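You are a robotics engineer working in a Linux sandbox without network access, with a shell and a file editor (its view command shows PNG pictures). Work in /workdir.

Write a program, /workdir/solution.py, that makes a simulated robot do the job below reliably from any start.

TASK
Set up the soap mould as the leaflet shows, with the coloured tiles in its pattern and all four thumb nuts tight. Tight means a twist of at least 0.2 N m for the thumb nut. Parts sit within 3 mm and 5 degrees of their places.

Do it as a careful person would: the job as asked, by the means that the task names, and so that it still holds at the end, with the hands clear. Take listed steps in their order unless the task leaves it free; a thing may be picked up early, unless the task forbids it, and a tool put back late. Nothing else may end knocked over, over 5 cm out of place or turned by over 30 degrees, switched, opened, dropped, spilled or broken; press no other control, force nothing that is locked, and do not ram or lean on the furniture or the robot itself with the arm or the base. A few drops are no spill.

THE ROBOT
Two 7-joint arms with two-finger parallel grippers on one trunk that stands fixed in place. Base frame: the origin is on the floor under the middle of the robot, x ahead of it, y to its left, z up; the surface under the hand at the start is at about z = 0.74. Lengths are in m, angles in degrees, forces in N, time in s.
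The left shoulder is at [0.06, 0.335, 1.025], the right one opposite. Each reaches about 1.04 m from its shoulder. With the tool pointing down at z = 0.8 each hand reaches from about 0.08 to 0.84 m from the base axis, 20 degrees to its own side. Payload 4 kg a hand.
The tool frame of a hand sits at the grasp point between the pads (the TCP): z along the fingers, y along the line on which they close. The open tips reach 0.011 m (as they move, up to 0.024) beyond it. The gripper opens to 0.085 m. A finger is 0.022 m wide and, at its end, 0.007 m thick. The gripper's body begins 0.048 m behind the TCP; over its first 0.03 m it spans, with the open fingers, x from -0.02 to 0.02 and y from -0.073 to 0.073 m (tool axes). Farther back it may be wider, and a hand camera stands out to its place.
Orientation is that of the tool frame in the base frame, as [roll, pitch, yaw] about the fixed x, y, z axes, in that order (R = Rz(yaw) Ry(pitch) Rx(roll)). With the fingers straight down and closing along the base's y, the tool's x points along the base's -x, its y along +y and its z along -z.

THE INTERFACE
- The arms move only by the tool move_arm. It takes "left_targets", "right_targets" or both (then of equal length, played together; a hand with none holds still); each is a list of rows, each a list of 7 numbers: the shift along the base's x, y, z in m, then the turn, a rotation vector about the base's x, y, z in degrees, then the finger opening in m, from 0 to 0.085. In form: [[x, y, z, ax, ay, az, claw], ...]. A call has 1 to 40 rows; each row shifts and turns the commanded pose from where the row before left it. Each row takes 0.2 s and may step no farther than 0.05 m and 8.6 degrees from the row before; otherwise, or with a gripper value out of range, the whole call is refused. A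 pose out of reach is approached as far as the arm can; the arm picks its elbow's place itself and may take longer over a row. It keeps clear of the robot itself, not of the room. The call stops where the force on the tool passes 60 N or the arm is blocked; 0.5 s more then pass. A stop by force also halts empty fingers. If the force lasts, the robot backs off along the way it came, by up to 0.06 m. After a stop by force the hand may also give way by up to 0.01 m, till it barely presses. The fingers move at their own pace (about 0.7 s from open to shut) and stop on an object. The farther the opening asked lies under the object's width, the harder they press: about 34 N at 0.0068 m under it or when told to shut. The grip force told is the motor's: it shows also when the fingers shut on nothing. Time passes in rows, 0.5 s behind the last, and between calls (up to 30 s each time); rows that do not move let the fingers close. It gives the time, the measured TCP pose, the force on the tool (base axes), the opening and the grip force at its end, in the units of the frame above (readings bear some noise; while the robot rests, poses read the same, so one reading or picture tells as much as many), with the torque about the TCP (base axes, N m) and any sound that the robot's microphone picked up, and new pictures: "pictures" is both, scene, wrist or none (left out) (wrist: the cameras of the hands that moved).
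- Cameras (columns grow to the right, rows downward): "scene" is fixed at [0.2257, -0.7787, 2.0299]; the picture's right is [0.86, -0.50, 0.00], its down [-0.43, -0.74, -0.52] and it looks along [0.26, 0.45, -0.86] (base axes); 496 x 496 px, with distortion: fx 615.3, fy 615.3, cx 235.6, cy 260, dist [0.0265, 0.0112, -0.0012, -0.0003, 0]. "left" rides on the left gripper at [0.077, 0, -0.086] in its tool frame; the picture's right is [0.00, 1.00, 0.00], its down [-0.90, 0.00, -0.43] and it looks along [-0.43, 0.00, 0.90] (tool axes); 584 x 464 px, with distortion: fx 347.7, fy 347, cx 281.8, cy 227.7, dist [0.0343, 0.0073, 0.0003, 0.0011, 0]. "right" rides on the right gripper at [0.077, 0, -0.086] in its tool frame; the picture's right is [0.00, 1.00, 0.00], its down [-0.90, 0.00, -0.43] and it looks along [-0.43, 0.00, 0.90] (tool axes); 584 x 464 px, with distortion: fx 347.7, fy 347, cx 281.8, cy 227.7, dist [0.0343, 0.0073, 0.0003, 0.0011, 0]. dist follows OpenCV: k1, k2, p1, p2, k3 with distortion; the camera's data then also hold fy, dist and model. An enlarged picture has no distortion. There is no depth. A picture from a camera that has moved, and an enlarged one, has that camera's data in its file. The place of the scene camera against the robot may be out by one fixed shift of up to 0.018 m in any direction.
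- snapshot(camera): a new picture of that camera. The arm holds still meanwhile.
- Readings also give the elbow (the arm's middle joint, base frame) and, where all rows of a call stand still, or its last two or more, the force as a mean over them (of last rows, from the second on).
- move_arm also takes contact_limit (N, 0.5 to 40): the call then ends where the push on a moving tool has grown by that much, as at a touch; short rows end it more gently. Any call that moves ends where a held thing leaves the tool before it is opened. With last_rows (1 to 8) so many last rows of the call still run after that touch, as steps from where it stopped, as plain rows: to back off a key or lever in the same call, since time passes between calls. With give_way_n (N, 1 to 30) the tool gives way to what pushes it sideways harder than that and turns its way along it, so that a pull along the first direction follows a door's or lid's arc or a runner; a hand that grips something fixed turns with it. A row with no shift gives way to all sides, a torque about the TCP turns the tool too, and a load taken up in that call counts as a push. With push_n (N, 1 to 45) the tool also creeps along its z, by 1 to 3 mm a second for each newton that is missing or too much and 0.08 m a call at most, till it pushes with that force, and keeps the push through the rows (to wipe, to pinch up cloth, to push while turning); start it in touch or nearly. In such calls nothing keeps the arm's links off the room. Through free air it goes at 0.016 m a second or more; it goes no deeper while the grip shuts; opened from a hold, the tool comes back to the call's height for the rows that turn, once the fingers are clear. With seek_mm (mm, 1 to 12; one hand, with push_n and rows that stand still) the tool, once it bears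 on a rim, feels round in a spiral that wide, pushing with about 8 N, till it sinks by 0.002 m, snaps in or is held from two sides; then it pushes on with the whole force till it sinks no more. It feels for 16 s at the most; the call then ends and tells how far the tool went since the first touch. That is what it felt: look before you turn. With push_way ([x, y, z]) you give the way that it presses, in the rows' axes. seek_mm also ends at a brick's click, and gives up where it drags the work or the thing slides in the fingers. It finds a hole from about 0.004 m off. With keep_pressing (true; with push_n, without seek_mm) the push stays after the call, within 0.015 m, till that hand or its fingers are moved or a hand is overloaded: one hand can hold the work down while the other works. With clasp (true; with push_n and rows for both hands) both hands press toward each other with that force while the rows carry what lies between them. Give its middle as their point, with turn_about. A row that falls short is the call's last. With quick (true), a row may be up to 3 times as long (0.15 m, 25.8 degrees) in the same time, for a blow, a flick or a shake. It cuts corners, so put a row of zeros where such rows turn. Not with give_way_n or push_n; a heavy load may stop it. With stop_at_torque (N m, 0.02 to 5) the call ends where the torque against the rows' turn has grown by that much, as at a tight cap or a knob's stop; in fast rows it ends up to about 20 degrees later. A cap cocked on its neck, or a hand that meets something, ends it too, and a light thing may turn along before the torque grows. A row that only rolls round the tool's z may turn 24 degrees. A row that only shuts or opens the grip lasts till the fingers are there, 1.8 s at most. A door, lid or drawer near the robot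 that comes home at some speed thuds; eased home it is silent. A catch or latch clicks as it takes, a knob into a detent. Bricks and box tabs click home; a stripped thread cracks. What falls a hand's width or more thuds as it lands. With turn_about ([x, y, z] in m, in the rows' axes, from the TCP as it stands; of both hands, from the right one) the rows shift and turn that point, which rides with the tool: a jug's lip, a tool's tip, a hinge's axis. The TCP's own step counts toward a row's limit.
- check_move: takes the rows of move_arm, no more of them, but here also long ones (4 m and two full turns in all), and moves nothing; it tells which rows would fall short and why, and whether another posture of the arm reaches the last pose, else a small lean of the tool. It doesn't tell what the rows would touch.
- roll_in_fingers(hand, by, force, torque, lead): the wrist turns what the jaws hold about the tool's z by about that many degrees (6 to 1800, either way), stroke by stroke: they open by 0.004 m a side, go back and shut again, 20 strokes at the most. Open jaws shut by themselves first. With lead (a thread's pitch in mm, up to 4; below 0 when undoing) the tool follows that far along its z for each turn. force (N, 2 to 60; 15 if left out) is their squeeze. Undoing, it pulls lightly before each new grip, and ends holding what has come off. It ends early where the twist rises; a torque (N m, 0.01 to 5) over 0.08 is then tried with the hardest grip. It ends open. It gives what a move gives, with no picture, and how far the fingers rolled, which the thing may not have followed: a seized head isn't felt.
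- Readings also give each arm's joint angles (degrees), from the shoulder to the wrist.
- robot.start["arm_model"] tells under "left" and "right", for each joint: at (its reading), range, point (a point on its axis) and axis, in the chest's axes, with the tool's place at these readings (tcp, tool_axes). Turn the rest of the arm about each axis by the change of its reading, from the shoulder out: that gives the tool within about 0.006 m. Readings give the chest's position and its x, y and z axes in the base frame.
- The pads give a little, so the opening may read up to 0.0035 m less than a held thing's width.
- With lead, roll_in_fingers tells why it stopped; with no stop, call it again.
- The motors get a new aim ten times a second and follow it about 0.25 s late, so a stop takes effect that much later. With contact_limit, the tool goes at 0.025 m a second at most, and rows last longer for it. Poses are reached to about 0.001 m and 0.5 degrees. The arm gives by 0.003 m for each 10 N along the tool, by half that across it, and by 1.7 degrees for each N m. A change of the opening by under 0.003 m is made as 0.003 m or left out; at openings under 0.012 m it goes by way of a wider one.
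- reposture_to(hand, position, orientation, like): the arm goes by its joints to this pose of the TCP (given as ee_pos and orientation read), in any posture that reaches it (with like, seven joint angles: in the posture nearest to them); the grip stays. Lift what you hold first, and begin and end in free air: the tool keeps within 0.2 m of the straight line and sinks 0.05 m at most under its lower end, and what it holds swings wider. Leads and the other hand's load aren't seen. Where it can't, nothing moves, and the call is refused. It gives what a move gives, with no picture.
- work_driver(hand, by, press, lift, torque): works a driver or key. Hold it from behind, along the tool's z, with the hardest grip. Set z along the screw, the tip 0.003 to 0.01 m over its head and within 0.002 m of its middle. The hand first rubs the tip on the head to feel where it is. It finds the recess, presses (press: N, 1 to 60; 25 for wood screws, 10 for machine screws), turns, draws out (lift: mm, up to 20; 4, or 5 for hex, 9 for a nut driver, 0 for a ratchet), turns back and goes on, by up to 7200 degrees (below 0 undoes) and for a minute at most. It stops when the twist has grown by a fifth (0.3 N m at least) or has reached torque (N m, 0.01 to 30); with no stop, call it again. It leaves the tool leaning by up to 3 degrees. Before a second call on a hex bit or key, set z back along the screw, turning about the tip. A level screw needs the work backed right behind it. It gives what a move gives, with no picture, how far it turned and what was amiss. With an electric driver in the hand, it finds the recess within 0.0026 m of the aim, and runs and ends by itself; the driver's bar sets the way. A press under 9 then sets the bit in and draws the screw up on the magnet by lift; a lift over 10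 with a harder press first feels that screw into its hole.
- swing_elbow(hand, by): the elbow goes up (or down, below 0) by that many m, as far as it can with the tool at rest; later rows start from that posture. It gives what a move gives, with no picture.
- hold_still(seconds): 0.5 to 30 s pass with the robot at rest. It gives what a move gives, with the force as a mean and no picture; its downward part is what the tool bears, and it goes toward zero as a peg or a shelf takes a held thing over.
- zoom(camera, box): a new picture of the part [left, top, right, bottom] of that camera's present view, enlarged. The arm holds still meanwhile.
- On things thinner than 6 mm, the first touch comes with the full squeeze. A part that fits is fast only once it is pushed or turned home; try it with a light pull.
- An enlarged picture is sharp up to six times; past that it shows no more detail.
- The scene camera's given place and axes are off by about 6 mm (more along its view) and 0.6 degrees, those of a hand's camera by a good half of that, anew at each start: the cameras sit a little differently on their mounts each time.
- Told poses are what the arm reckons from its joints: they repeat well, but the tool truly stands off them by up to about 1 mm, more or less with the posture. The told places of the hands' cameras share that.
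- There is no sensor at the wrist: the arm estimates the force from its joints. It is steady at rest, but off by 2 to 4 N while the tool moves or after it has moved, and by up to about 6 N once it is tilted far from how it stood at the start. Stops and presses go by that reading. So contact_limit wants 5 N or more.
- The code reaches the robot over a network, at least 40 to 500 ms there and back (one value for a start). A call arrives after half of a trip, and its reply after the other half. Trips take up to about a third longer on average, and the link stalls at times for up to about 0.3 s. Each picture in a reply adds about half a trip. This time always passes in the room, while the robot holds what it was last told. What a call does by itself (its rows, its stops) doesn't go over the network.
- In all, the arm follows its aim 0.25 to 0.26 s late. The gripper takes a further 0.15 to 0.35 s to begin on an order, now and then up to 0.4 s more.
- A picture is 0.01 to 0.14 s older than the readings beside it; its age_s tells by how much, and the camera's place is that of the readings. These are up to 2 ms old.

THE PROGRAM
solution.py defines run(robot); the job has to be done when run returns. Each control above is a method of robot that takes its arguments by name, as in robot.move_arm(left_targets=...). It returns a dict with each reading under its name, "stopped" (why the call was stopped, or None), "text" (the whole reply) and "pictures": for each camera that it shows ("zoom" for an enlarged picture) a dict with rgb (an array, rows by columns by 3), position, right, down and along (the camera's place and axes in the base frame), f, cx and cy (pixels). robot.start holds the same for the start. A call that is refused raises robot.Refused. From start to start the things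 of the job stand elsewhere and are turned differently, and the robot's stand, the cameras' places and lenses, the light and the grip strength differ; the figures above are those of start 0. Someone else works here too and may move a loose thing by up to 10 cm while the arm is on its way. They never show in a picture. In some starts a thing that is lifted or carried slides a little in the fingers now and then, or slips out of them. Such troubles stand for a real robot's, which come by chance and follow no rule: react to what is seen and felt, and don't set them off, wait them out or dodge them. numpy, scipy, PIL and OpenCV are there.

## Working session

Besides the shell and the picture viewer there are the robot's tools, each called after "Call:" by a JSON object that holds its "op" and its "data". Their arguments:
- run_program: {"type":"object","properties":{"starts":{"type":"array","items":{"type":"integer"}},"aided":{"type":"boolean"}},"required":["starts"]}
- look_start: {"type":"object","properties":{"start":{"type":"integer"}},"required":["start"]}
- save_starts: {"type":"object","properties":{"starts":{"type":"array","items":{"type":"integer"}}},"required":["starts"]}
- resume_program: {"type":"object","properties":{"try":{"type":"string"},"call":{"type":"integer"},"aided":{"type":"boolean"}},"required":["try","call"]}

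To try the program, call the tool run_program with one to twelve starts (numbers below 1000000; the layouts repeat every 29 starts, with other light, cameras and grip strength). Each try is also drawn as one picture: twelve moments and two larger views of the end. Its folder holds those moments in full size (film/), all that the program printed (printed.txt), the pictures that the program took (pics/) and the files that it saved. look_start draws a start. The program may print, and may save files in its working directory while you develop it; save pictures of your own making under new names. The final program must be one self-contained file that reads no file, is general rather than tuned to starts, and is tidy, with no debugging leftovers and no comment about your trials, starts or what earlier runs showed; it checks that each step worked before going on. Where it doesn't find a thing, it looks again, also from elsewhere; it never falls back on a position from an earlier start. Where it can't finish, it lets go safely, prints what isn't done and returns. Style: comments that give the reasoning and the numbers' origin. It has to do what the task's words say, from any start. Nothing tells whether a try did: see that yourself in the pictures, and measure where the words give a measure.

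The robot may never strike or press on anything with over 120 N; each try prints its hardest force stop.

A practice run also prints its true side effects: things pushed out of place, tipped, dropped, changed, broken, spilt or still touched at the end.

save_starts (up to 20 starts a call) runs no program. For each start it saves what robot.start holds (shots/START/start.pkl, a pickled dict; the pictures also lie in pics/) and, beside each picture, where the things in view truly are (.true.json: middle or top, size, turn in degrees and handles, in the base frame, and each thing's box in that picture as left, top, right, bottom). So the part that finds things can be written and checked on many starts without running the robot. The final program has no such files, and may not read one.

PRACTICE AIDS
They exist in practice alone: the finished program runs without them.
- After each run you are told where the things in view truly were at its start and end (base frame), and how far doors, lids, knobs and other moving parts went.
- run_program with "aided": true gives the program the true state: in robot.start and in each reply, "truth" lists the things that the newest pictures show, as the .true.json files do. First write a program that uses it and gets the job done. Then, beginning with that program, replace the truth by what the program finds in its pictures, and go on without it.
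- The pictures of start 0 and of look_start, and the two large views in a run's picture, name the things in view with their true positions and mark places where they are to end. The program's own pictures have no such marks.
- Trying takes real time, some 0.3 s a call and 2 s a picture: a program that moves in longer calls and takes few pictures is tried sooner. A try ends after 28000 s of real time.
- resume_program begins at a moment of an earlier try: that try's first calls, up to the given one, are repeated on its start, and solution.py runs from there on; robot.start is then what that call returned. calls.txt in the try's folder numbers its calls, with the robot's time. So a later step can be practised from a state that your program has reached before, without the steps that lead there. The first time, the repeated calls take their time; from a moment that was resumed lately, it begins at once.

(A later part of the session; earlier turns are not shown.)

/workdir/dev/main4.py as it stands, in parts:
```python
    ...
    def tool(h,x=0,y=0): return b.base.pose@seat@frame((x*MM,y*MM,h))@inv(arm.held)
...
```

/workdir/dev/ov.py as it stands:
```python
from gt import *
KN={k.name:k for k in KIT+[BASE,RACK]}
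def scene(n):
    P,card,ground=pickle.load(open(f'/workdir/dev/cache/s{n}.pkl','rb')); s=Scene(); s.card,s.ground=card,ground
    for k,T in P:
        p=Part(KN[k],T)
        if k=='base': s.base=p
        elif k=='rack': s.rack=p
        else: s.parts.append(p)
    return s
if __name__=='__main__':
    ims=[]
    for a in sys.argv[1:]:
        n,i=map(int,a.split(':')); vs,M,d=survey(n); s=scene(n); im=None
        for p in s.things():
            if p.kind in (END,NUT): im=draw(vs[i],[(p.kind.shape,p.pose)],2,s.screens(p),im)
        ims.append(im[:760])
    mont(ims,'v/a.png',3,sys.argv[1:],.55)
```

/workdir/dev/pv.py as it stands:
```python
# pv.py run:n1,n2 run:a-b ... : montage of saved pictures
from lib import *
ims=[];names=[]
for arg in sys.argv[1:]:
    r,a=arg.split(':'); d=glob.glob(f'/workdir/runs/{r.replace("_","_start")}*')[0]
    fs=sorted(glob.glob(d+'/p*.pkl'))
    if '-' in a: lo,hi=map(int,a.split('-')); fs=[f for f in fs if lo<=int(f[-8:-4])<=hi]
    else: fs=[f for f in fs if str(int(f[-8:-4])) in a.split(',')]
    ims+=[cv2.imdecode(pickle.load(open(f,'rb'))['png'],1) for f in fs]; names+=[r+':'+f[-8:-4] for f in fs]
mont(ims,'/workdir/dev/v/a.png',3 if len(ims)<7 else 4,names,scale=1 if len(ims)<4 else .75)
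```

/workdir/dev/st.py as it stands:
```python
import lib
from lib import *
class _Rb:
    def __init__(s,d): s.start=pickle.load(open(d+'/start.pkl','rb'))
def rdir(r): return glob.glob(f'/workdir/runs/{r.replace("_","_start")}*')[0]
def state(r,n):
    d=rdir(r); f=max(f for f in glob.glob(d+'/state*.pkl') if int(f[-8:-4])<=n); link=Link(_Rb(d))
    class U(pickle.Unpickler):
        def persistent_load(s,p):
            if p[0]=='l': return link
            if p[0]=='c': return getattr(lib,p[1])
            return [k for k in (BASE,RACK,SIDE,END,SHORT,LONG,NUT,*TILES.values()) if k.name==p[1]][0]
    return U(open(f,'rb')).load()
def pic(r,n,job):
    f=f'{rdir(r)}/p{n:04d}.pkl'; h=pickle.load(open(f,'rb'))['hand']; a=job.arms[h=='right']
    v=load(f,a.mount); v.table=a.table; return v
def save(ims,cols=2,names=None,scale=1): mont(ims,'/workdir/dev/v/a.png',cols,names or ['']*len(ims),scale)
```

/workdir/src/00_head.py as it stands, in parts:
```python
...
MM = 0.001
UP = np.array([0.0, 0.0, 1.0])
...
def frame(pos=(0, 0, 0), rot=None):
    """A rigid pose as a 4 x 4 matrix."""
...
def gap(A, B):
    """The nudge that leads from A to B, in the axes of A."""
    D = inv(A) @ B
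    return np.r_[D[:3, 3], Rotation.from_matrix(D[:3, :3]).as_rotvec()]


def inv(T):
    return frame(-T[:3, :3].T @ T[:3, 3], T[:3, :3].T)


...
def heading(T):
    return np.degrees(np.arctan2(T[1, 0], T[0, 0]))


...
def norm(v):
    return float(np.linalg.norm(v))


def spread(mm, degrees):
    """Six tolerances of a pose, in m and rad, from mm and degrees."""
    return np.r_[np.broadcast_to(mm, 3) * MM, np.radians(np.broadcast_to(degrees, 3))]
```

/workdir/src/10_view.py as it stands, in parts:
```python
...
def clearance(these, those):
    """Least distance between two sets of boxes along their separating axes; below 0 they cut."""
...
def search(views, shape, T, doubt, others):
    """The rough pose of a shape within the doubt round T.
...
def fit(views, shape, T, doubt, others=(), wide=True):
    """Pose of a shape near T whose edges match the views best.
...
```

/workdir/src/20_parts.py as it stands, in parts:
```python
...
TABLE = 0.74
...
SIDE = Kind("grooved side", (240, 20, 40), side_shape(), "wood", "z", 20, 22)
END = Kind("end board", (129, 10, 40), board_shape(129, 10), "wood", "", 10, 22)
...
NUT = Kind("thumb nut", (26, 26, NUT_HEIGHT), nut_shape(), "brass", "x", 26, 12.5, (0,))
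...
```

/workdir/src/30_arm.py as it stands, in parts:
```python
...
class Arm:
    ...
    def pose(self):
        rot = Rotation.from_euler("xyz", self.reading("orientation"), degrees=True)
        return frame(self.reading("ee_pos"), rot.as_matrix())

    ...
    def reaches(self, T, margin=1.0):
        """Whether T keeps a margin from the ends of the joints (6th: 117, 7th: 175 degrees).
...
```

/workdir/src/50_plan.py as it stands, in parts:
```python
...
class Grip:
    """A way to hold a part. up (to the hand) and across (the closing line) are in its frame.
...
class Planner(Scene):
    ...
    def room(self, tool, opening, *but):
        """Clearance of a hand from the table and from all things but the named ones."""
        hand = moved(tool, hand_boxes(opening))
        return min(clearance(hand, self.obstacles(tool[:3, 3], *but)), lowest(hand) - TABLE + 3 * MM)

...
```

View /workdir/dev/v/a.png

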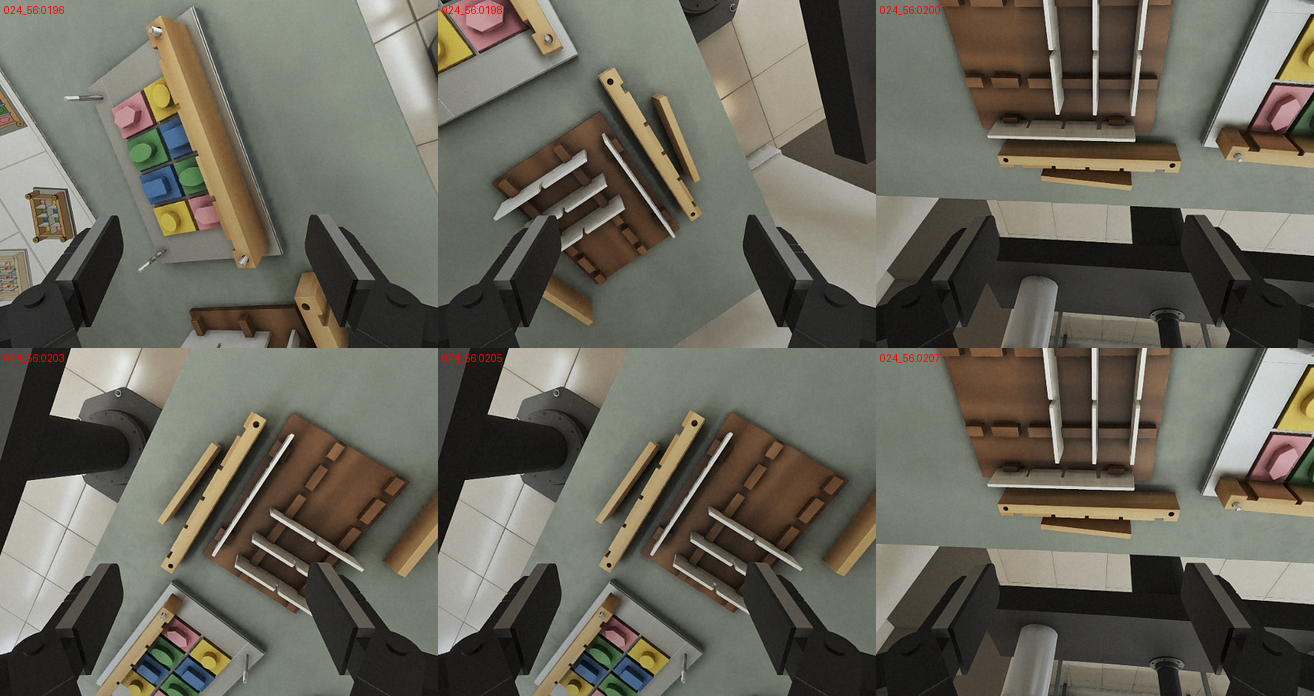

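```bash
cd /workdir/dev; cat dry.py; cat > t_56.py <<'E'
from st import *
job=state('024_56',197)
side=[p for p in job.parts if p.kind is SIDE and p.seat is None][0]
for p in job.parts:
    if p.seat is None and norm(p.middle-side.middle)<.15 and p is not side: print(p,(p.middle*1e3).round(),round(heading(p.pose)),round(clearance(side.bulk,p.bulk)*1e3,1))
print(side.middle,heading(side.pose))
for off in range(-108,109,12):
    g=Grip(SIDE,UP,np.array([0,1.,0]),off*MM,0)
    print(off,[round(job.room(side.pose@g.take,w,side)*1e3,1) for w in (g.opening,g.width+8*MM)],[a.reaches(side.pose@g.take) for a in job.arms])
end=[p for p in job.parts if p.kind is END and norm(p.middle-side.middle)<.1][0]
for off in range(-48,49,12):
    g=Grip(END,UP,np.array([0,1.,0]),off*MM,0)
    print(off,[round(job.room(end.pose@g.take,w,end)*1e3,1) for w in (g.opening,g.width+8*MM)])
E
python t_56.py
```

```text
import lib
from ov import *
import time
class Rb:
    start=pickle.load(open('/workdir/shots/0/start.pkl','rb'))
def fake_pose(a): return a.aim
class Dry(Job):
    def travel(s,arm,goal,claw=None,alone=True):
        if alone and not np.allclose(s.other(arm).aim,s.other(arm).home): s.travel(s.other(arm),s.other(arm).home,alone=False)
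        r=s.route(arm,goal); P=arm.path(r); bad=sum(not arm.reaches(T,.3) for T in P); hard=sum(not arm.reaches(T,0) for T in P)
        c=clearance(arm.swept(r),s.card)
        if bad or c<.006: s.log.append(f'<{bad}/{hard}/{len(P)},{c*1e3:.0f}>')
        s.rows+=len(P); arm.aim=goal
    def pick(s,arm,part,grip):
        s.travel(arm,raised(part.pose@grip.take)); arm.aim=part.pose@grip.take
        s.log.append(f'{part.kind.name[:2]}{arm.hand[0].upper()}{grip.lean or ""}{"" if grip.proper else "*"}{"r"*bool(grip.roll)}'); arm.part,arm.way,arm.held=part,grip,inv(grip.tool)
    def set_down(s,arm,pose):
        s.log[-1]+=f'>({pose[0,3]:.2f},{pose[1,3]:.2f})'; s.travel(arm,raised(pose@inv(arm.held),arm.load)); arm.part.pose=pose; arm.part.state='known'; arm.part=None
    def hand_over(s,giver):
        t=s.other(giver); pose,grip=s.meeting(giver.part.kind,giver,giver.way); s.log[-1]+='~'
        s.travel(giver,pose@inv(giver.held)); s.travel(t,pose@grip.tool,alone=False)
        t.part,t.way,t.held=giver.part,grip,inv(grip.tool); giver.part=None; return t
    def insert(s,arm,seat): s.travel(arm,raised(s.base.pose@seat@inv(arm.held),arm.load)); arm.part=None
    set_on_stud=insert
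    def let_go(s,*a): pass
    def confirm(s,*a): return True
    def sits(s,*a): return True
    def look_from(s,arm,T): s.travel(arm,T); return arm.look()
    def tighten(s,slot): slot.done=True
    def inspect(s,p):
        v=s.circle(p.middle,.26); p.state='known'
        if len(v)<3: s.log.append('NOVIEW')
    def find_again(s,p): raise Trouble('missing')
    def slide_base(s):
        pull=s.best_slide()
        if pull is None: raise Trouble('noslide')
        shift,tools,swept,in_way=pull
        if in_way: return s.relay(in_way[0],(),swept)
        s.log.append(f'SLIDE{shift[0]*100:.0f},{shift[1]*100:.0f}'); s.set_base(shifted(s.base.pose,shift))
class V: pass
def _look(a): v=V(); v.eye=(a.aim@LENS)[:3,3]; return v
Arm.look=_look
Arm.wound_now=property(lambda a:a.wound(a.aim))
def make(n):
    j=Dry(Rb); sc=scene(n); j.__dict__.update(sc.__dict__); j.log=[]; j.rows=0
    for a in j.arms: a.aim=a.home
    j.slots=slots([dict(y='yellow',b='blue',g='green',p='pink')[c] for c in 'ybgppgby']); return j
def play(j):
    for slot in j.slots:
        try:
            for _ in range(8):
                j.advance(slot)
                if slot.done: break
            else: j.log.append('LOOP')
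        except Trouble as t: j.log.append(f'!!{t}')
if __name__=='__main__':
    for n in map(int,sys.argv[1:]):
        j=make(n); t=time.time(); play(j); print(n,f'{time.time()-t:.0f}s',j.rows,*j.log,flush=True)
long divider [527. 232. 768.] 90 32.4
short divider [623. 190. 768.] 0 65.8
short divider [623. 232. 768.] 0 65.8
end board [448. 203. 760.] 84 12.9
[0.48275287 0.2007358  0.76      ] 90.07449085575138
-108 [14.0, 14.0] [np.True_, np.True_]
-96 [10.9, 12.0] [np.True_, np.True_]
-84 [9.9, 9.4] [np.True_, np.True_]
-72 [4.9, 7.9] [np.True_, np.True_]
-60 [3.7, 6.6] [np.True_, np.True_]
-48 [2.4, 5.4] [np.True_, np.True_]
-36 [1.2, 4.2] [np.True_, np.True_]
-24 [0.0, 3.0] [np.True_, np.True_]
-12 [-1.2, 1.8] [np.True_, np.True_]
0 [-2.4, 0.6] [np.True_, np.True_]
12 [-3.6, -0.6] [np.True_, np.True_]
24 [-4.8, -1.9] [np.True_, np.True_]
36 [-6.1, -3.1] [np.True_, np.True_]
48 [-7.3, -4.3] [np.True_, False]
60 [-8.1, -5.1] [np.True_, False]
72 [-4.8, -4.5] [np.True_, False]
84 [6.9, 7.2] [np.True_, False]
96 [8.9, 8.4] [np.True_, False]
108 [8.9, 8.4] [np.True_, False]
-48 [2.4, 5.3]
-36 [1.1, 4.1]
-24 [-0.1, 2.9]
-12 [-1.3, 1.7]
0 [-2.5, 0.5]
12 [-3.7, -0.7]
24 [-4.9, -1.9]
36 [-6.1, -3.2]
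48 [-7.4, -4.4]
```

```bash
cd /workdir; for r in 57 59 60 62 64 67 68 74 75 78; do echo == $r; awk '/^[0-9]/{n=$1} /===== pick thumb/{on=1} on&&/in hand|# land|seek_mm|sought|TROUBLE|# base|seated/{print n,$0}' runs/024_start$r/calls.log | grep -B3 -A1 seek_mm | grep -v '^--' | sed -e 's/^\([0-9]*\) [0-9]* t=.*-> \[[^]]*\] \[[^]]*\] \(F[^]]*\]\) T[^]]*\]/\1 \2/' -e "s/{'taken.*//" -e "s/{'right_mean.*//; s/{'left_mean.*//"| cut -c1-260 | head -${N:-10}; done 2>&1 | head -70
```

```text
== 57
404    # in hand [-0.89, -0.55, -1.29, 0.0, 0.0, 0.0] 0.9844
404    # base [0.2, -0.99, -0.88, 0.0, 0.0, -0.37] 0.8664 741
406    # land 6.9 [-0.9, 2.4, 1.3]
407 F[-2.5, 7.5, 7.8] w0.0254 g42.8 q7=18.3  
408    # sought 6.2 2.03 [1.19, 2.23, -6.2, 0.31, 0.7, -1.06]
423    # in hand [-1.27, -0.82, -1.41, 0.0, 0.0, 0.0] 1.0
423    # base [-4.24, 4.02, -0.19, 0.0, 0.0, -1.83] 0.75 660
426    # land 11.17 [-2.0, 0.4, 2.0]
427 F[-0.6, 1.4, 2.3] w0.0254 g42.9 q7=15.2 stopped in row 1 (right hand): it sank and bears again, or is held from two sides; the commanded pose is now the measured one 
428    # sought 7.07 0.8216 [-1.62, 0.73, -7.07, -0.4, -0.4, 0.3]
== 59
705    # in hand [-0.94, 0.68, -0.66, 0.0, 0.0, 0.0] 1.0
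705    # base [-0.5, -0.22, -1.07, 0.0, 0.0, 0.1] 0.9263 773
710    # land 6.95 [0.4, -0.2, 6.1]
711 F[0.9, -0.9, 1.7] w0.0251 g19.6 q7=17.6 stopped in row 1 (left hand): it sank and bears again, or is held from two sides; the commanded pose is now the measured one 
712    # sought 6.75 0.5927 [-0.78, -0.31, -6.75, 0.3, 1.3, 0.34]
== 60
349    # in hand [0.09, 1.24, -1.41, 0.0, 0.0, 0.0] 1.0
349    # base [-0.24, -0.96, -0.94, 0.0, 0.0, -0.05] 0.9345 504
354    # land 9.27 [0.0, 0.6, 0.5]
355 F[0.3, 0.6, 2.4] w0.0259 g34.2 q7=-17.7 stopped in row 1 (right hand): it sank and bears again, or is held from two sides; the commanded pose is now the measured one 
356    # sought 5.77 1.1329 [-1.0, 0.19, -5.77, 0.3, 1.2, 0.27]
534    # in hand [-0.31, 0.24, 0.37, 0.0, 0.0, 0.0] 1.0
534    # base [-0.24, -1.21, -1.09, 0.0, 0.0, -0.14] 0.9008 625
537    # land 7.03 [-0.4, 0.5, 0.9]
538 F[-1.5, 0.9, 0.1] w0.0252 g33.7 q7=11.6 stopped in row 1 (right hand): it sank and bears again, or is held from two sides; the commanded pose is now the measured one 
539    # sought 6.52 1.0228 [-0.67, -0.66, -6.53, -0.41, 1.3, 0.69]
== 62
393    # in hand [1.05, -1.83, 0.48, 0.0, 0.0, 0.0] 1.0
393    # base [0.5, 0.18, -0.64, 0.0, 0.0, 0.14] 0.8342 555
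398    # land 10.0 [0.9, -0.6, -0.4]
399 F[-0.8, -1.3, 0.1] w0.0247 g31.7 q7=26.0 stopped in row 1 (right hand): it sank and bears again, or is held from two sides; the commanded pose is now the measured one 
400    # sought 5.44 1.25 [-1.44, -0.28, -5.4, -0.4, 1.5, -0.13]
451    # in hand [0.02, 1.07, -1.2, 0.0, 0.0, 0.0] 1.0
451    # base [-0.04, -0.12, 1.5, 0.0, 0.0, 0.13] 0.8369 693
456    # land 7.92 [-1.2, -2.3, 0.0]
457 F[-3.6, 1.8, 9.0] w0.0247 g31.7 q7=-8.5  
458    # sought 3.21 3.44 [-2.23, -0.61, -3.22, 0.4, 0.4, 1.39]
== 64
370    # in hand [-0.62, 0.84, -0.51, 0.0, 0.0, 0.0] 0.9701
370    # base [-0.32, 1.8, -2.53, 0.0, 0.0, 0.01] 0.8808 621
375    # land 8.47 [0.4, 0.1, -1.2]
376 F[1.2, -0.5, 0.5] w0.0251 g31.6 q7=8.1 stopped in row 1 (right hand): it sank and bears again, or is held from two sides; the commanded pose is now the measured one 
377    # sought 4.08 1.88 [-0.22, 0.08, -4.07, -0.3, -0.5, 0.25]
427    # in hand [0.06, 1.2, -0.82, 0.0, 0.0, 0.0] 1.0
427    # base [0.36, 0.25, 0.7, 0.0, 0.0, 0.15] 0.7759 723
431    # land 9.27 [0.8, 0.3, 0.6]
432 F[1.0, 0.7, 0.6] w0.0251 g31.9 q7=-24.7 stopped in row 1 (right hand): it sank and bears again, or is held from two sides; the commanded pose is now the measured one 
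433    # sought 4.47 1.63 [-0.67, 0.45, -4.47, 0.8, 0.7, -0.44]
== 67
524    # in hand [0.02, 1.54, -1.62, 0.0, 0.0, 0.0] 1.0
524    # base [1.06, -0.12, -0.67, 0.0, 0.0, -0.08] 0.8656 491
529    # land 9.69 [-0.7, -2.4, 3.6]
530 F[-0.1, -2.7, 1.7] w0.0253 g40.5 q7=-10.8 stopped in row 1 (right hand): it sank and bears again, or is held from two sides; the commanded pose is now the measured one 
531    # sought 5.29 0.2365 [-2.05, -0.89, -5.28, -0.9, -0.1, 0.27]
596    # in hand [-0.9, 0.59, -1.24, 0.0, 0.0, 0.0] 1.0
596    # base [-0.56, -0.43, 0.65, 0.0, 0.0, 0.43] 0.8141 683
601    # land 8.31 [-0.4, -0.8, 1.3]
602 F[-1.4, 0.6, 1.9] w0.026 g41.1 q7=-3.8 stopped in row 1 (left hand): it sank and bears again, or is held from two sides; the commanded pose is now the measured one 
603    # sought 5.4 1.67 [-1.69, -0.11, -5.41, 0.19, 1.3, 0.62]
== 68
525    # in hand [-0.77, 0.43, -0.71, 0.0, 0.0, 0.0] 1.0
525    # base [-1.12, 0.02, -1.56, 0.0, 0.0, -0.4] 0.7426 439
530    # land 6.78 [0.1, 2.5, 5.0]
531 F[1.0, 3.7, 0.6] w0.0253 g23.7 q7=-4.2 stopped in row 1 (left hand): it sank and bears again, or is held from two sides; the commanded pose is now the measured one 
532    # sought 4.9 2.46 [0.19, 0.08, -4.89, -0.2, -0.6, -0.46]
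== 74
541    # in hand [0.54, 0.84, -0.44, 0.0, 0.0, 0.0] 1.0
541    # base [1.23, -0.71, -1.04, 0.0, 0.0, -0.32] 0.9184 429
```

```bash
cd /workdir/dev; cat > t_nut.py <<'E'
from st import *
import re
for r in (57,59,60,62,64,67,68,74,75,78):
    R=f'024_{r}'; n=0; on=False; job=state(R,100)
    for line in open(rdir(R)+'/calls.log'):
        if line[0].isdigit(): n=int(line.split()[0]); last=line; continue
        if '=====' in line: on='pick thumb' in line; continue
        if not on: continue
        if '# grip' in line: miss=np.array(eval(line[line.index('['):]))[:3]*MM
        if '# in hand' in line:
            old=np.array(eval(line[line.index('['):line.index(']')+1]))
            v=pic(R,n,job); g=Grip(NUT,UP,np.array([0,1.,0]),0,0); held=inv(g.tool@frame(miss*(1,0,1))); T=v.tool@held
            tt=lambda S_:((inv(v.tool)@S_)[:3,3]-held[:3,3])*1e3
            z=fit([v],NUT.shape,T,spread((0,0,12),0)); xy=fit([v],NUT.shape,T,spread((4,4,0),0)); cur=fit([v],NUT.shape,T,spread((4,4,.5),0))
            print(f'\n{r}:{n} z {tt(z[0])[2]:.1f} {z[1]:.2f} xy {tt(xy[0])[:2].round(1)} {xy[1]:.2f} cur {tt(cur[0]).round(1)}',end=' ')
        if '# land' in line: print('land',line.split()[2],end=' ')
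        if '# sought' in line:
            v2=pic(R,n,job); H=inv(v.tool)@xy[0]; z2=fit([v2],NUT.shape,v2.tool@H,spread((0,0,12),0))
            print('seek',*line.split()[2:6],'rise',round(gap(v2.tool@H,z2[0])[2]*1e3,1),round(z2[1],2),end=' ')
E
python t_nut.py
```

```text
57:404 z 0.2 0.98 xy [ 0.1 -0. ] 0.98 cur [-0.  -0.   0.1] land 6.9 seek 6.2 2.03 [1.19, 2.23, rise 0.6 1.0 
57:423 z -0.3 1.00 xy [-0.4  0. ] 1.00 cur [-0.4  0.   0.1] land 11.17 seek 7.07 0.8216 [-1.62, 0.73, rise -0.1 1.0 
57:443 z -0.1 1.00 xy [-0.2  0. ] 1.00 cur [-0.3 -0.   0.1] land 7.26 seek 6.36 2.09 [-9.75, 0.33, rise 0.5 1.0 
57:476 z 0.2 0.97 xy [0.1 0.1] 0.97 cur [-0.   0.   0.1] 
57:497 z 0.9 0.98 xy [ 0.4 -0.3] 1.00 cur [ 0.3 -0.3  0.2] land 7.48 seek 6.58 2.23 [-4.83, 1.59, rise 0.3 0.98 
57:520 z -0.9 1.00 xy [-0.7 -0.2] 1.00 cur [-0.8 -0.1  0.1] 
59:496 z -1.0 1.00 xy [-0.8  0. ] 1.00 cur [-0.9  0.   0.1] land 6.5 
59:558 z -0.5 0.98 xy [-0.6 -0.1] 1.00 cur [-0.7 -0.   0.2] land 4.77 
59:705 z -0.8 1.00 xy [-0.6 -0.1] 1.00 cur [-0.7 -0.1  0.1] land 6.95 seek 6.75 0.5927 [-0.78, -0.31, rise -0.3 1.0 
59:766 z -1.1 0.99 xy [-0.9  0.1] 0.99 cur [-0.9  0.  -0.1] land 6.1 
60:349 z -0.3 1.00 xy [-0.3 -0.1] 1.00 cur [-0.4 -0.1  0.2] land 9.27 seek 5.77 1.1329 [-1.0, 0.19, rise 0.6 1.0 
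60:408 z -0.7 1.00 xy [-0.6  0. ] 1.00 cur [-0.8  0.   0.2] land 5.07 
60:474 z 1.1 0.97 xy [0.8 0.1] 1.00 cur [0.7 0.1 0.2] land 5.99 
60:534 z -0.9 1.00 xy [-0.6 -0.1] 1.00 cur [-0.6 -0.1 -0. ] land 7.03 seek 6.52 1.0228 [-0.67, -0.66, rise 0.8 1.0 
60:554 z 0.2 0.98 xy [ 0.1 -0. ] 1.00 cur [-0.  -0.   0.2] land 6.33 
62:393 z 2.7 1.00 xy [ 1.8 -0. ] 1.00 cur [ 1.8 -0.  -0. ] land 10.0 seek 5.44 1.25 [-1.44, -0.28, rise 0.0 0.98 
62:451 z -0.2 1.00 xy [-0.2  0.1] 1.00 cur [-0.3  0.   0.2] land 7.92 seek 3.21 3.44 [-2.23, -0.61, rise 2.6 1.0 
62:510 z -0.0 1.00 xy [-0.1 -0.2] 1.00 cur [-0.2 -0.2  0.1] land 6.42 
62:570 z -1.0 0.98 xy [-0.9  0.1] 0.98 cur [-1.   0.1  0.1] land 6.22 
64:370 z -0.7 0.97 xy [-0.6  0. ] 0.97 cur [-0.7  0.   0.1] land 8.47 seek 4.08 1.88 [-0.22, 0.08, rise 2.0 1.0 
64:427 z -0.8 1.00 xy [-0.6 -0.1] 1.00 cur [-0.7 -0.1  0.1] land 9.27 seek 4.47 1.63 [-0.67, 0.45, rise 1.7 1.0 
64:497 z -2.0 1.00 xy [-1.6 -0. ] 1.00 cur [-1.5 -0.  -0.1] land 31.48 seek 8.79 0.3827 [0.64, 5.56, rise 0.2 1.0 
64:519 z -1.6 1.00 xy [-1.3 -0.1] 1.00 cur [-1.2 -0.1 -0.1] land 8.43 seek 4.31 1.11 [0.12, -0.07, rise 2.8 1.0 
64:582 z -1.0 1.00 xy [-0.8 -0. ] 1.00 cur [-0.8  0.  -0.1] land 8.18 seek 3.49 0.8091 [-1.78, -0.6, rise 1.0 1.0 
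67:414 z 0.0 1.00 xy [-0.1 -0.1] 1.00 cur [-0.3 -0.1  0.2] land 5.73 
67:468 z -0.1 1.00 xy [-0.2 -0.1] 1.00 cur [-0.3 -0.1  0.2] land 4.03 
67:524 z -0.5 1.00 xy [-0.5 -0. ] 1.00 cur [-0.6 -0.   0.1] land 9.69 seek 5.29 0.2365 [-2.05, -0.89, rise -0.2 0.98 
67:596 z -0.0 1.00 xy [-0.1 -0.2] 1.00 cur [-0.2 -0.2  0.1] land 8.31 seek 5.4 1.67 [-1.69, -0.11, rise 0.4 1.0 
68:359 z -0.5 1.00 xy [-0.5 -0.1] 1.00 cur [-0.6 -0.1  0.2] land 4.27 
68:436 z -1.0 1.00 xy [-0.8 -0.1] 1.00 cur [-0.8 -0.1  0. ] land 4.97 
68:525 z -0.4 1.00 xy [-0.3  0.1] 1.00 cur [-0.4  0.   0.1] land 6.78 seek 4.9 2.46 [0.19, 0.08, rise 0.2 1.0 
68:602 z 0.5 1.00 xy [ 0.2 -0.1] 1.00 cur [ 0.1 -0.1  0.2] land 5.98 
74:469 z -0.1 1.00 xy [-0.1 -0.1] 1.00 cur [-0.1 -0.1  0. ] land 6.49 
74:541 z -0.8 1.00 xy [-0.6 -0.1] 1.00 cur [-0.7 -0.1  0. ] land 6.67 seek 5.26 1.48 [0.52, 0.73, rise 1.0 1.0 
74:614 z -0.4 1.00 xy [-0.4 -0. ] 1.00 cur [-0.6 -0.   0.2] land 4.98 
74:667 z 0.1 1.00 xy [ 0. -0.] 1.00 cur [-0.  -0.   0.1] land 8.87 seek 2.47 2.59 [-3.96, 3.22, rise 2.4 1.0 
75:360 z -0.6 1.00 xy [-0.6 -0. ] 1.00 cur [-0.7 -0.   0.1] land 10.28 seek 3.77 2.75 [-0.55, 0.12, rise 3.7 1.0 
75:417 z -0.3 1.00 xy [-0.4  0. ] 1.00 cur [-0.5 -0.   0.2] land 9.11 seek 3.71 1.55 [-0.13, -1.19, rise 1.2 1.0 
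75:494 z 0.2 1.00 xy [ 0.  -0.1] 1.00 cur [-0.1 -0.1  0.2] land 5.56 
75:551 z -0.4 1.00 xy [-0.4  0.1] 1.00 cur [-0.5  0.1  0.1] land 5.27 
78:390 z -0.3 1.00 xy [-0.3 -0.1] 1.00 cur [-0.4 -0.1  0.1] land 9.9 seek 5.1 0.0 [-1.11, 1.17, rise 0.7 1.0 
78:447 z 0.4 1.00 xy [ 0.3 -0. ] 1.00 cur [ 0.2 -0.   0.1] land 5.84 
78:504 z -0.4 0.99 xy [-0.4  0. ] 0.99 cur [-0.5  0.1  0.1] land 10.24 seek 6.04 0.4691 [-0.27, 0.51, rise 0.4 1.0 
78:577 z -0.6 1.00 xy [-0.5  0. ] 1.00 cur [-0.5  0.  -0. ] land 5.49 
```

```bash
cd /workdir/dev; cat > t_nut2.py <<'E'
from st import *
import re
g=Grip(NUT,UP,np.array([0,1.,0]),0,0)
for r in (57,59,60,62,64,67,68,74,75,78):
    R=f'024_{r}'; n=0; on=False; print('\n',r,end=': ')
    for line in open(rdir(R)+'/calls.log'):
        if line[0].isdigit(): n=int(line.split()[0]); last=line; continue
        if '=====' in line: on='pick thumb' in line; continue
        if not on: continue
        if '# grip' in line: miss=np.array(eval(line[line.index('['):]))[:3]*MM
        if '# land' in line or '# sought' in line:
            p=eval(re.search(r'-> (\[[^]]*\])',last).group(1)); h=(p[2]-g.tool[2,3]+miss[2]-TABLE)*1e3-54.7
            st='stopped' in last
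            print(('| L' if 'land' in line else 'S')+f'{h:.1f}'+('' if st else '~'),end=' ')
E
python t_nut2.py; cd ..; dev/lg 024_57 405 410 250
```

```text
 57: | L5.9 S5.2~ | L10.0 S5.9~ | L6.0 S5.1~ | L6.4 S5.5~ 
 59: | L6.3 | L5.9 | L5.9~ S5.7~ | L5.9 
 60: | L9.2 S5.7~ | L6.1~ | L6.2 | L6.1 S5.6~ | L6.3 
 62: | L9.8 S5.2~ | L8.9 S4.2~ | L6.0~ | L6.3 
 64: | L9.2 S4.8~ | L10.6 S5.8~ | L32.8 S10.1~ | L10.0 S5.9~ | L10.2 S5.5~ 
 67: | L6.5 | L6.0~ | L10.0 S5.6~ | L8.9 S6.0~ 
 68: | L6.0 | L5.9~ | L6.2~ S4.3~ | L5.8~ 
 74: | L6.2 | L6.0 S4.6~ | L5.9~ | L10.7 S4.3~ 
 75: | L9.9 S3.4~ | L10.4 S5.0~ | L6.1 | L6.2~ 
 78: | L10.1 S5.3~ | L6.1 | L9.8 S5.6~ | L6.1 405 t=736.1 {right: 2} -> [0.7147, -0.1548, 0.8439] [179.9, -0.3, 35.3] F[-0.9, 1.3, -1.0] w0.0254 g42.9  
406 t=739.4 {right: 14, contact_limit: 7} -> [0.7146, -0.1556, 0.8278] [179.9, -0.3, 35.3] F[-0.9, 2.4, 1.3] w0.0254 g42.6 stopped in row 14 (right hand): the force on the tool changed by as much as was asked
   # land 6.9 [-0.9, 2.4, 1.3]
407 t=756.7 {right: 1, push_n: 8, seek_mm: 4} -> [0.7168, -0.1559, 0.8271] [-179.7, -0.7, 36.3] F[-2.5, 7.5, 7.8] w0.0254 g42.8 
408 t=756.7 snapshot {camera: right} -> [0.7168, -0.1559, 0.8271] [-179.7, -0.7, 36.3] F[-2.5, 7.5, 7.8] w0.0254 g42.8 
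   # sought 6.2 2.03 [1.19, 2.23, -6.2, 0.31, 0.7, -1.06]
409 t=758.6 {right: 6} -> [0.7169, -0.156, 0.827] [-179.4, -0.6, 37.1] F[-3.3, 7.8, 0.3] w0.0254 g43.0 
   # TROUBLE the nut does not go on
   # set down thumb nut [0.5, -0.12, 0.74] 0.0
410 t=761.0 {right: 9} -> [0.502, -0.127, 0.8622] [180.0, 0.1, 29.6] F[-0.9, 1.5, -0.6] w0.0254 g42.8 
```

```bash
cd /workdir/dev; cat ins.py | head -30; python ins.py 024 end,short,long | cut -c1-150 | head -90
```

```text
import sys,re,glob,numpy as np
# ins.py run [kinds]: one line per insertion
kinds=sys.argv[2].split(',') if len(sys.argv)>2 else ['grooved','end','short','long']
for d in sorted(glob.glob(f'/workdir/runs/{sys.argv[1].replace("_","_start")}*')):
    z=0; out=[]; kind=''
    for l in open(d+'/calls.log'):
        w=l.replace('[',' ').replace(']',' ').replace(',',' ').split()
        if w[0]!='#': n=w[0]; continue
        if w[1]=='base': z+=float(w[4])
        if w[1]=='=====' and w[2]=='pick': kind=w[3]; hand=w[5][0].upper()
        if kind not in kinds: continue
        if w[1]=='land' and kind!='thumb': out.append(f'\n  {kind[:2]}{hand}{n} z{z:.1f} {w[2][0]}{float(w[3]):.1f}/{float(w[6]):.0f}')
        if w[1]=='land' and kind=='thumb': out.append(f'\n  {kind[:2]}{hand}{n} z{z:.1f} {float(w[2]):.1f}/{float(w[5]):.0f}')
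        if w[1]=='sought': out.append(f'S{float(w[2]):.1f}+{float(w[3]):.1f} ({w[4]},{w[5]})')
        if w[1]=='swept': out.append(f'{float(w[2]):.1f}/{float(w[6]):.0f}')
        if w[1]=='bottom': out.append(f'{w[2][0]}{float(w[3]):.1f}')
        if w[1]=='seated': out.append(f'={float(w[-2]):.2f}')
        if w[1]=='TROUBLE': out.append('!')
    print(d[-2:],' '.join(out).replace('\n  ','| '))
56 
57 | enL265 z-0.3 F0.3/6 -4.1/1 F0.7 =1.00 | enR307 z-0.4 F-1.5/4 -5.7/0 F0.5 =0.99 | shL332 z-0.2 F-0.3/7 -5.3/1 F0.5 =0.98 | shL350 z-0.4 F0.8/6 -4.
59 | enL259 z-0.4 F0.3/7 -5.2/1 F0.1 =1.00 | enL289 z0.2 F0.1/4 -3.8/2 T24.8 | enL298 z0.4 F-4.7/2 -5.4/1 T16.7 =0.70 =0.67 ! | enL355 z0.5 T5.8/2 4.2
60 | enL224 z0.3 F-0.7/5 -4.3/-0 F-0.3 =1.00 | enL254 z0.9 F-0.5/5 -4.8/-0 F-0.7 =0.97 | shL273 z0.3 F0.0/6 -5.4/0 F-0.2 =0.98 | shL294 z0.1 F-3.7/2 -
62 | enL248 z0.2 T4.2/2 -0.1/0 F4.1 =1.00 | enL277 z1.1 T-1.4/-0 -2.2/5 F0.9 =0.98 | shL299 z0.2 F0.1/4 -3.7/-0 F0.2 =0.98 | shL320 z0.4 F-0.3/4 -4.2/
64 | enL237 z2.6 F-2.5/2 -3.8/1 F-1.7 =1.00 | enL275 z2.8 F-2.3/3 -3.3/6 T15.0 =0.76 | shL296 z3.1 F-2.9/2 -4.4/1 F-2.7 =0.98 | shL317 z2.8 F-2.7/2 -4
67 ! ! | enL267 z0.9 F-2.1/2 -4.2/-1 F-0.8 =1.00 | enL296 z0.3 F-0.1/5 -5.0/0 F-0.2 =1.00 | shL319 z0.9 T4.3/2 0.4/1 T4.2 =0.97 | shL340 z1.1 F-3.7/1 
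68 | enL230 z1.2 F-1.2/8 -4.3/2 F-0.9 =1.00 | enL260 z1.6 F-3.7/3 -6.4/3 F-1.1 =1.00 | shL282 z1.0 F-1.2/1 -4.2/2 F-0.6 =0.99 | shL303 z0.3 F-1.0/4 -4
74 | enL331 z0.2 T-0.5/3 -4.7/2 F0.1 =1.00 | enL369 z0.5 F-2.3/3 -5.5/-0 F-1.4 =1.00 | shL392 z1.0 T-2.6/3 -5.4/1 F-0.7 =0.98 | shL413 z0.3 F-1.8/6 -4
75 | enL209 z0.9 F-1.1/5 -6.6/1 F-0.7 =1.00 | enL259 z1.4 F-1.8/4 -4.3/2 F-1.2 =0.99 | shL281 z1.5 F-1.0/5 -3.9/3 F-1.1 =0.99 | shL300 z1.0 F-1.9/4 -5
77 
78 | enL237 z-0.1 F-1.5/5 -4.2/1 F0.4 =1.00 | enL274 z0.4 F-1.9/5 -4.5/2 F-1.9 =1.00 | shL297 z0.3 F-0.1/6 -4.2/0 F-0.1 =0.98 | shL318 z0.4 F-0.2/7 -4
```

```bash
cd /workdir/dev; python ins.py 024 end,short,long,grooved | tr '|' '\n' | awk '/!/ || / T[0-9.]* =/ || /T[0-9]/' | head -50; for k in tile grooved end short long thumb; do echo $k $(grep -h "seated.*$k" ../runs/024*/calls.log | awk '{print $(NF-1)}' | sort -n | head -12); done
```

```text
 grL187 z-0.3 F-4.8/0 -6.2/-2 F0.6 =0.97 ! ! ! ! ! ! !
 grR205 z0.5 F-2.0/-2 -2.5/-2 T34.1 
 grR211 z0.5 F-0.7/2 -5.5/-3 T34.1 ! 
 enL289 z0.2 F0.1/4 -3.8/2 T24.8 
 enL298 z0.4 F-4.7/2 -5.4/1 T16.7 =0.70 =0.67 ! 
 enL355 z0.5 T5.8/2 4.2/7 T35.5 
 enL364 z0.6 T2.8/4 -0.7/1 T34.6 ! 
 grL195 z-0.2 F-4.8/-1 -5.9/-1 T4.3 =0.98 
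 enL248 z0.2 T4.2/2 -0.1/0 F4.1 =1.00 
 enL275 z2.8 F-2.3/3 -3.3/6 T15.0 =0.76 
 grR217 z-0.3 F-3.7/1 -4.1/-1 T3.9 =0.98 ! ! 
 shL319 z0.9 T4.3/2 0.4/1 T4.2 =0.97 
 shL340 z1.1 F-3.7/1 -5.9/-0 T3.2 =0.98 
74 ! 
 grL211 z0.4 F-3.6/3 -4.3/2 F-0.0 =0.94 ! 
 shL431 z0.8 F-2.8/2 -4.2/3 T4.0 =0.98 
tile 0.8261 0.8522 0.8583 0.8661 0.878 0.8889 0.8908 0.8929 0.8957 0.9009 0.9055 0.906
grooved 0.8992 0.9122 0.9205 0.926 0.9274 0.9303 0.9344 0.9363 0.9371 0.954 0.9566 0.9577
end 0.6728 0.6983 0.756 0.9672 0.9672 0.9844 0.9858 0.9935 0.9953 1.0 1.0 1.0
short 0.9545 0.9622 0.9625 0.9655 0.9665 0.9688 0.971 0.9745 0.9762 0.9767 0.9786 0.9802
long 0.9774 0.9932 0.996 0.996 0.9966 0.9968 1.0 1.0 1.0 1.0
thumb 0.94 0.9597 0.9597 0.9597 0.9664 0.9664 0.9664 0.973 0.9732 0.9797 0.98 0.9864
```

```bash
cd /workdir; dev/lg 024_59 196 260 190 | grep -v "snapshot" | cut -c1-200 | head -70; cd dev; python pv.py 024_59:199-216
```

```text
   # sight [-0.5, -1.27, 0.0, 0.0, 0.0, 0.25] [0.95, 0.7]
197 t=431.0 {right: 3} -> [0.4936, 0.0797, 0.8192] [-179.9, 24.0, 90.4] F[2.9, -1.0, 0.0] w0.0337 g0.0 
198 t=433.4 {right: 1, contact_limit: 10} -> [0.493, 0.0795, 0.7842] [-179.9, 24.0, 90.4] F[2.6, 0.2, 3.2] w0.0337 g0.1  
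199 t=434.9 {right: 1} -> [0.4931, 0.0793, 0.7843] [-179.9, 24.0, 90.3] F[2.6, -0.1, 3.2] w0.0201 g20.0 
   # grip 0.0201 [-0.34, -0.28, 0.02, 0.05, -0.0, -0.11]
200 t=436.4 {right: 3} -> [0.4936, 0.0796, 0.8046] [-179.9, 23.9, 90.4] F[1.7, -0.9, -2.2] w0.0201 g20.1  
201 t=443.1 {right: 29} -> [0.7529, -0.0666, 0.8791] [179.7, 24.3, -92.1] F[1.5, -0.6, -2.4] w0.0201 g19.5 
   # base [-0.46, 0.87, -0.11, 0.0, 0.0, 0.12] 0.9214 878
203 t=445.4 {right: 2} -> [0.7529, -0.0661, 0.8678] [-180.0, 23.6, -91.5] F[2.5, -2.6, -3.2] w0.0201 g19.7  
204 t=446.7 {right: 2} -> [0.7529, -0.0662, 0.8679] [-180.0, 24.3, -91.7] F[1.4, -1.7, -2.3] w0.0201 g20.6  
205 t=451.3 {right: 15, contact_limit: 7} -> [0.7533, -0.0669, 0.8478] [180.0, 24.2, -91.8] F[1.4, -4.0, -2.5] w0.0201 g19.8  
   # land False -1.97 [1.4, -4.0, -2.5]
206 t=455.7 {right: 17} -> [0.7535, -0.0669, 0.8473] [-179.9, 24.2, -91.9] F[0.0, -5.0, -1.9] w0.0201 g19.8  
   # swept -2.47 2.68 [0.0, -5.0, -1.9]
207 t=457.9 {right: 11, contact_limit: 10} -> [0.7533, -0.0671, 0.8336] [179.9, 24.3, -91.8] F[-0.6, -3.5, 0.0] w0.0201 g19.9 stopped in row 6 (right hand): the force on the tool changed by 
   # bottom True 34.14 [-0.6, -3.5, 0.0]
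208 t=461.0 {right: 7} -> [0.7526, -0.0657, 0.8774] [-179.6, 24.1, -91.6] F[1.5, -1.0, -1.5] w0.0201 g19.7 
   # base [0.2, -0.03, -0.02, 0.0, 0.0, -0.03] 0.9247 876
210 t=463.1 {right: 2} -> [0.7525, -0.0661, 0.8682] [179.6, 23.8, -91.9] F[1.2, -1.6, -3.3] w0.0201 g20.1  
211 t=467.1 {right: 15, contact_limit: 7} -> [0.7531, -0.0667, 0.849] [179.8, 24.1, -91.8] F[0.8, -2.4, 1.7] w0.0201 g20.0  
   # land False -0.7497 [0.8, -2.4, 1.7]
212 t=472.7 {right: 23} -> [0.7525, -0.0667, 0.8443] [179.7, 23.7, -91.9] F[1.5, -3.5, -3.2] w0.0201 g19.8  
   # swept -5.47 -0.0239 [1.5, -3.5, -3.2]
213 t=474.9 {right: 11, contact_limit: 10} -> [0.7528, -0.0669, 0.8336] [179.9, 23.9, -91.7] F[0.7, -2.1, -1.9] w0.0201 g19.9 stopped in row 7 (right hand): the force on the tool changed by 
   # bottom True 34.14 [0.7, -2.1, -1.9]
   # TROUBLE the grooved side does not go in
   # set down grooved side [0.48, -0.12, 0.74] 90.0
214 t=478.6 {right: 13} -> [0.4794, -0.1235, 0.8787] [179.7, 24.0, -90.5] F[1.8, -1.7, -2.7] w0.0201 g19.8 
215 t=479.9 {right: 2} -> [0.4793, -0.1226, 0.8087] [179.8, 24.0, -90.4] F[2.8, -1.8, -3.5] w0.0201 g20.3  
216 t=483.1 {right: 11, contact_limit: 8} -> [0.4798, -0.1224, 0.7842] [179.8, 23.9, -90.4] F[1.6, -3.3, -0.3] w0.0201 g20.1 stopped in row 11 (right hand): the force on the tool changed by 
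   # touch [-1.04, 0.2, 0.57, -0.04, 0.1, 0.37]
217 t=484.6 {right: 1} -> [0.4794, -0.1231, 0.7841] [179.8, 23.9, -90.4] F[2.2, -2.2, -1.5] w0.0343 g0.0 
218 t=486.1 {right: 3} -> [0.4798, -0.1228, 0.8614] [179.9, 23.9, -90.3] F[0.6, -2.2, -3.4] w0.0343 g0.0  
   # stands [1.71, 0.45, 0.0, 0.0, 0.0, -0.19] 0.975
   # ===== pick grooved side right 24 True 0.02
220 t=488.4 {right: 3} -> [0.4798, -0.1229, 0.861] [179.8, 23.9, -90.3] F[0.6, -2.2, -3.2] w0.0343 g0.1 
   # sight [-0.78, -1.02, 0.0, 0.0, 0.0, 0.02] [0.97, 0.71]
222 t=490.6 {right: 3} -> [0.48, -0.1227, 0.8191] [179.8, 24.2, -90.2] F[-0.6, -2.0, -1.7] w0.0343 g0.2 
223 t=492.9 {right: 1, contact_limit: 10} -> [0.4802, -0.1226, 0.784] [179.8, 24.2, -90.3] F[0.7, -1.3, 0.1] w0.0343 g0.1  
224 t=494.7 {right: 1} -> [0.4804, -0.1227, 0.7844] [179.9, 24.2, -90.2] F[0.8, -1.1, 0.2] w0.0201 g19.5 
   # grip 0.0201 [-0.34, 0.16, -0.09, -0.09, -0.2, 0.03]
225 t=496.2 {right: 3} -> [0.4812, -0.1231, 0.8044] [179.8, 24.2, -90.2] F[0.5, -1.6, -4.1] w0.0201 g20.0  
226 t=500.1 {right: 13} -> [0.7524, -0.066, 0.8786] [-179.9, 23.9, -91.6] F[1.0, -0.5, -2.8] w0.0201 g20.1 
   # base [-0.26, 0.05, 0.01, 0.0, 0.0, 0.03] 0.9171 881
228 t=502.1 {right: 2} -> [0.7527, -0.0667, 0.8686] [-179.9, 23.9, -91.6] F[1.1, -0.6, -2.9] w0.0201 g20.0  
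229 t=506.1 {right: 15, contact_limit: 7} -> [0.7524, -0.0665, 0.8455] [-179.9, 23.9, -91.7] F[1.6, -0.5, -2.4] w0.0201 g19.4  
   # land False -4.37 [1.6, -0.5, -2.4]
230 t=510.4 {right: 17} -> [0.7528, -0.0664, 0.8447] [-179.9, 23.8, -91.6] F[0.7, -4.8, -2.1] w0.0201 g20.3  
   # swept -5.18 0.5641 [0.7, -4.8, -2.1]
231 t=513.5 {right: 11, contact_limit: 10} -> [0.7532, -0.0668, 0.8037] [-179.9, 23.9, -91.7] F[0.1, -1.9, -1.5] w0.0201 g20.4  
232 t=515.6 {right: 6, contact_limit: 10} -> [0.753, -0.0668, 0.7997] [-180.0, 24.1, -91.7] F[-1.8, -2.2, 3.1] w0.0201 g20.1  
   # bottom False 0.1416 [-1.8, -2.2, 3.1]
233 t=517.4 {right: 4} -> [0.7533, -0.0667, 0.7997] [179.8, 24.0, -91.9] F[-3.6, -3.0, 0.9] w0.0201 g19.6  
234 t=519.5 {right: 1} -> [0.7534, -0.0667, 0.7997] [179.8, 24.0, -91.9] F[0.4, -1.2, -2.0] w0.0304 g0.0 
235 t=521.1 {right: 3} -> [0.7543, -0.0669, 0.86] [-179.7, 24.1, -91.7] F[0.9, -1.8, -2.4] w0.0304 g0.0  
237 t=524.9 {right: 11} -> [0.6737, -0.1031, 0.9061] [-160.3, 23.0, -116.0] F[2.7, -1.5, -1.5] w0.0851 g0.1 
   # base [-0.04, -0.17, 0.2, 0.0, 0.0, -0.08] 0.889 2252
   # seated grooved side [-0.26, -1.2, -0.49, -1.25, -0.03, -0.11] 0.9122 433
   # checkpoint 238
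239 t=532.9 {right: 29} -> [0.4504, -0.6001, 0.9996] [179.8, 0.0, 60.1] F[3.4, -1.2, -2.8] w0.0851 g0.0 
240 t=534.4 swing_elbow {hand: right, by: 0.3} -> [0.4504, -0.6, 0.9995] [179.8, 0.0, 60.1] F[3.2, -0.6, -1.3] w0.0851 g0.1  {right hand out of reach, approached as far as the arm can: row 1
   # elbow [-53.9, 27.8, -30.1, 82.9, 14.2, 72.9, 82.6] [-34.18, 24.24, 0.0, 84.2, -0.02, 71.36, 94.29]
241 t=537.6 {left: 12} -> [0.5746, 0.4344, 0.9092] [-168.6, 9.9, -119.1] F[-0.1, 0.8, 0.0] w0.0851 g0.0 
242 t=539.2 swing_elbow {hand: left, by: 0.3} -> [0.5745, 0.4347, 0.9094] [-168.6, 9.9, -119.0] F[0.6, -0.2, 1.0] w0.0851 g0.1  {left hand out of reach, approached as far as the arm can: row
   # elbow [-28.5, 30.0, -24.7, 99.0, 20.4, 39.8, 114.2] [-10.86, 27.37, 0.0, 99.85, 0.25, 37.73, 130.68]
244 t=544.3 {left: 18} -> [0.5951, 0.4464, 0.9165] [-176.8, -14.6, -0.5] F[0.0, -0.3, 0.5] w0.0851 g0.1 
246 t=549.4 {left: 18} -> [0.5746, 0.4589, 0.9115] [165.7, 4.8, 119.3] F[-0.4, -0.1, 0.6] w0.0851 g0.0 
247 t=550.8 swing_elbow {hand: left, by: 0.3} -> [0.5746, 0.4589, 0.9117] [165.7, 4.8, 119.2] F[0.6, 0.6, 0.2] w0.0851 g0.0  {left hand out of reach, approached as far as the arm can: row 1}
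   # elbow [7.8, 30.2, 33.3, 99.4, -27.5, 42.5, -81.6] [-13.97, 27.76, 0.0, 98.63, -1.23, 38.56, -104.97]
   #     flips end board [0.99]
```

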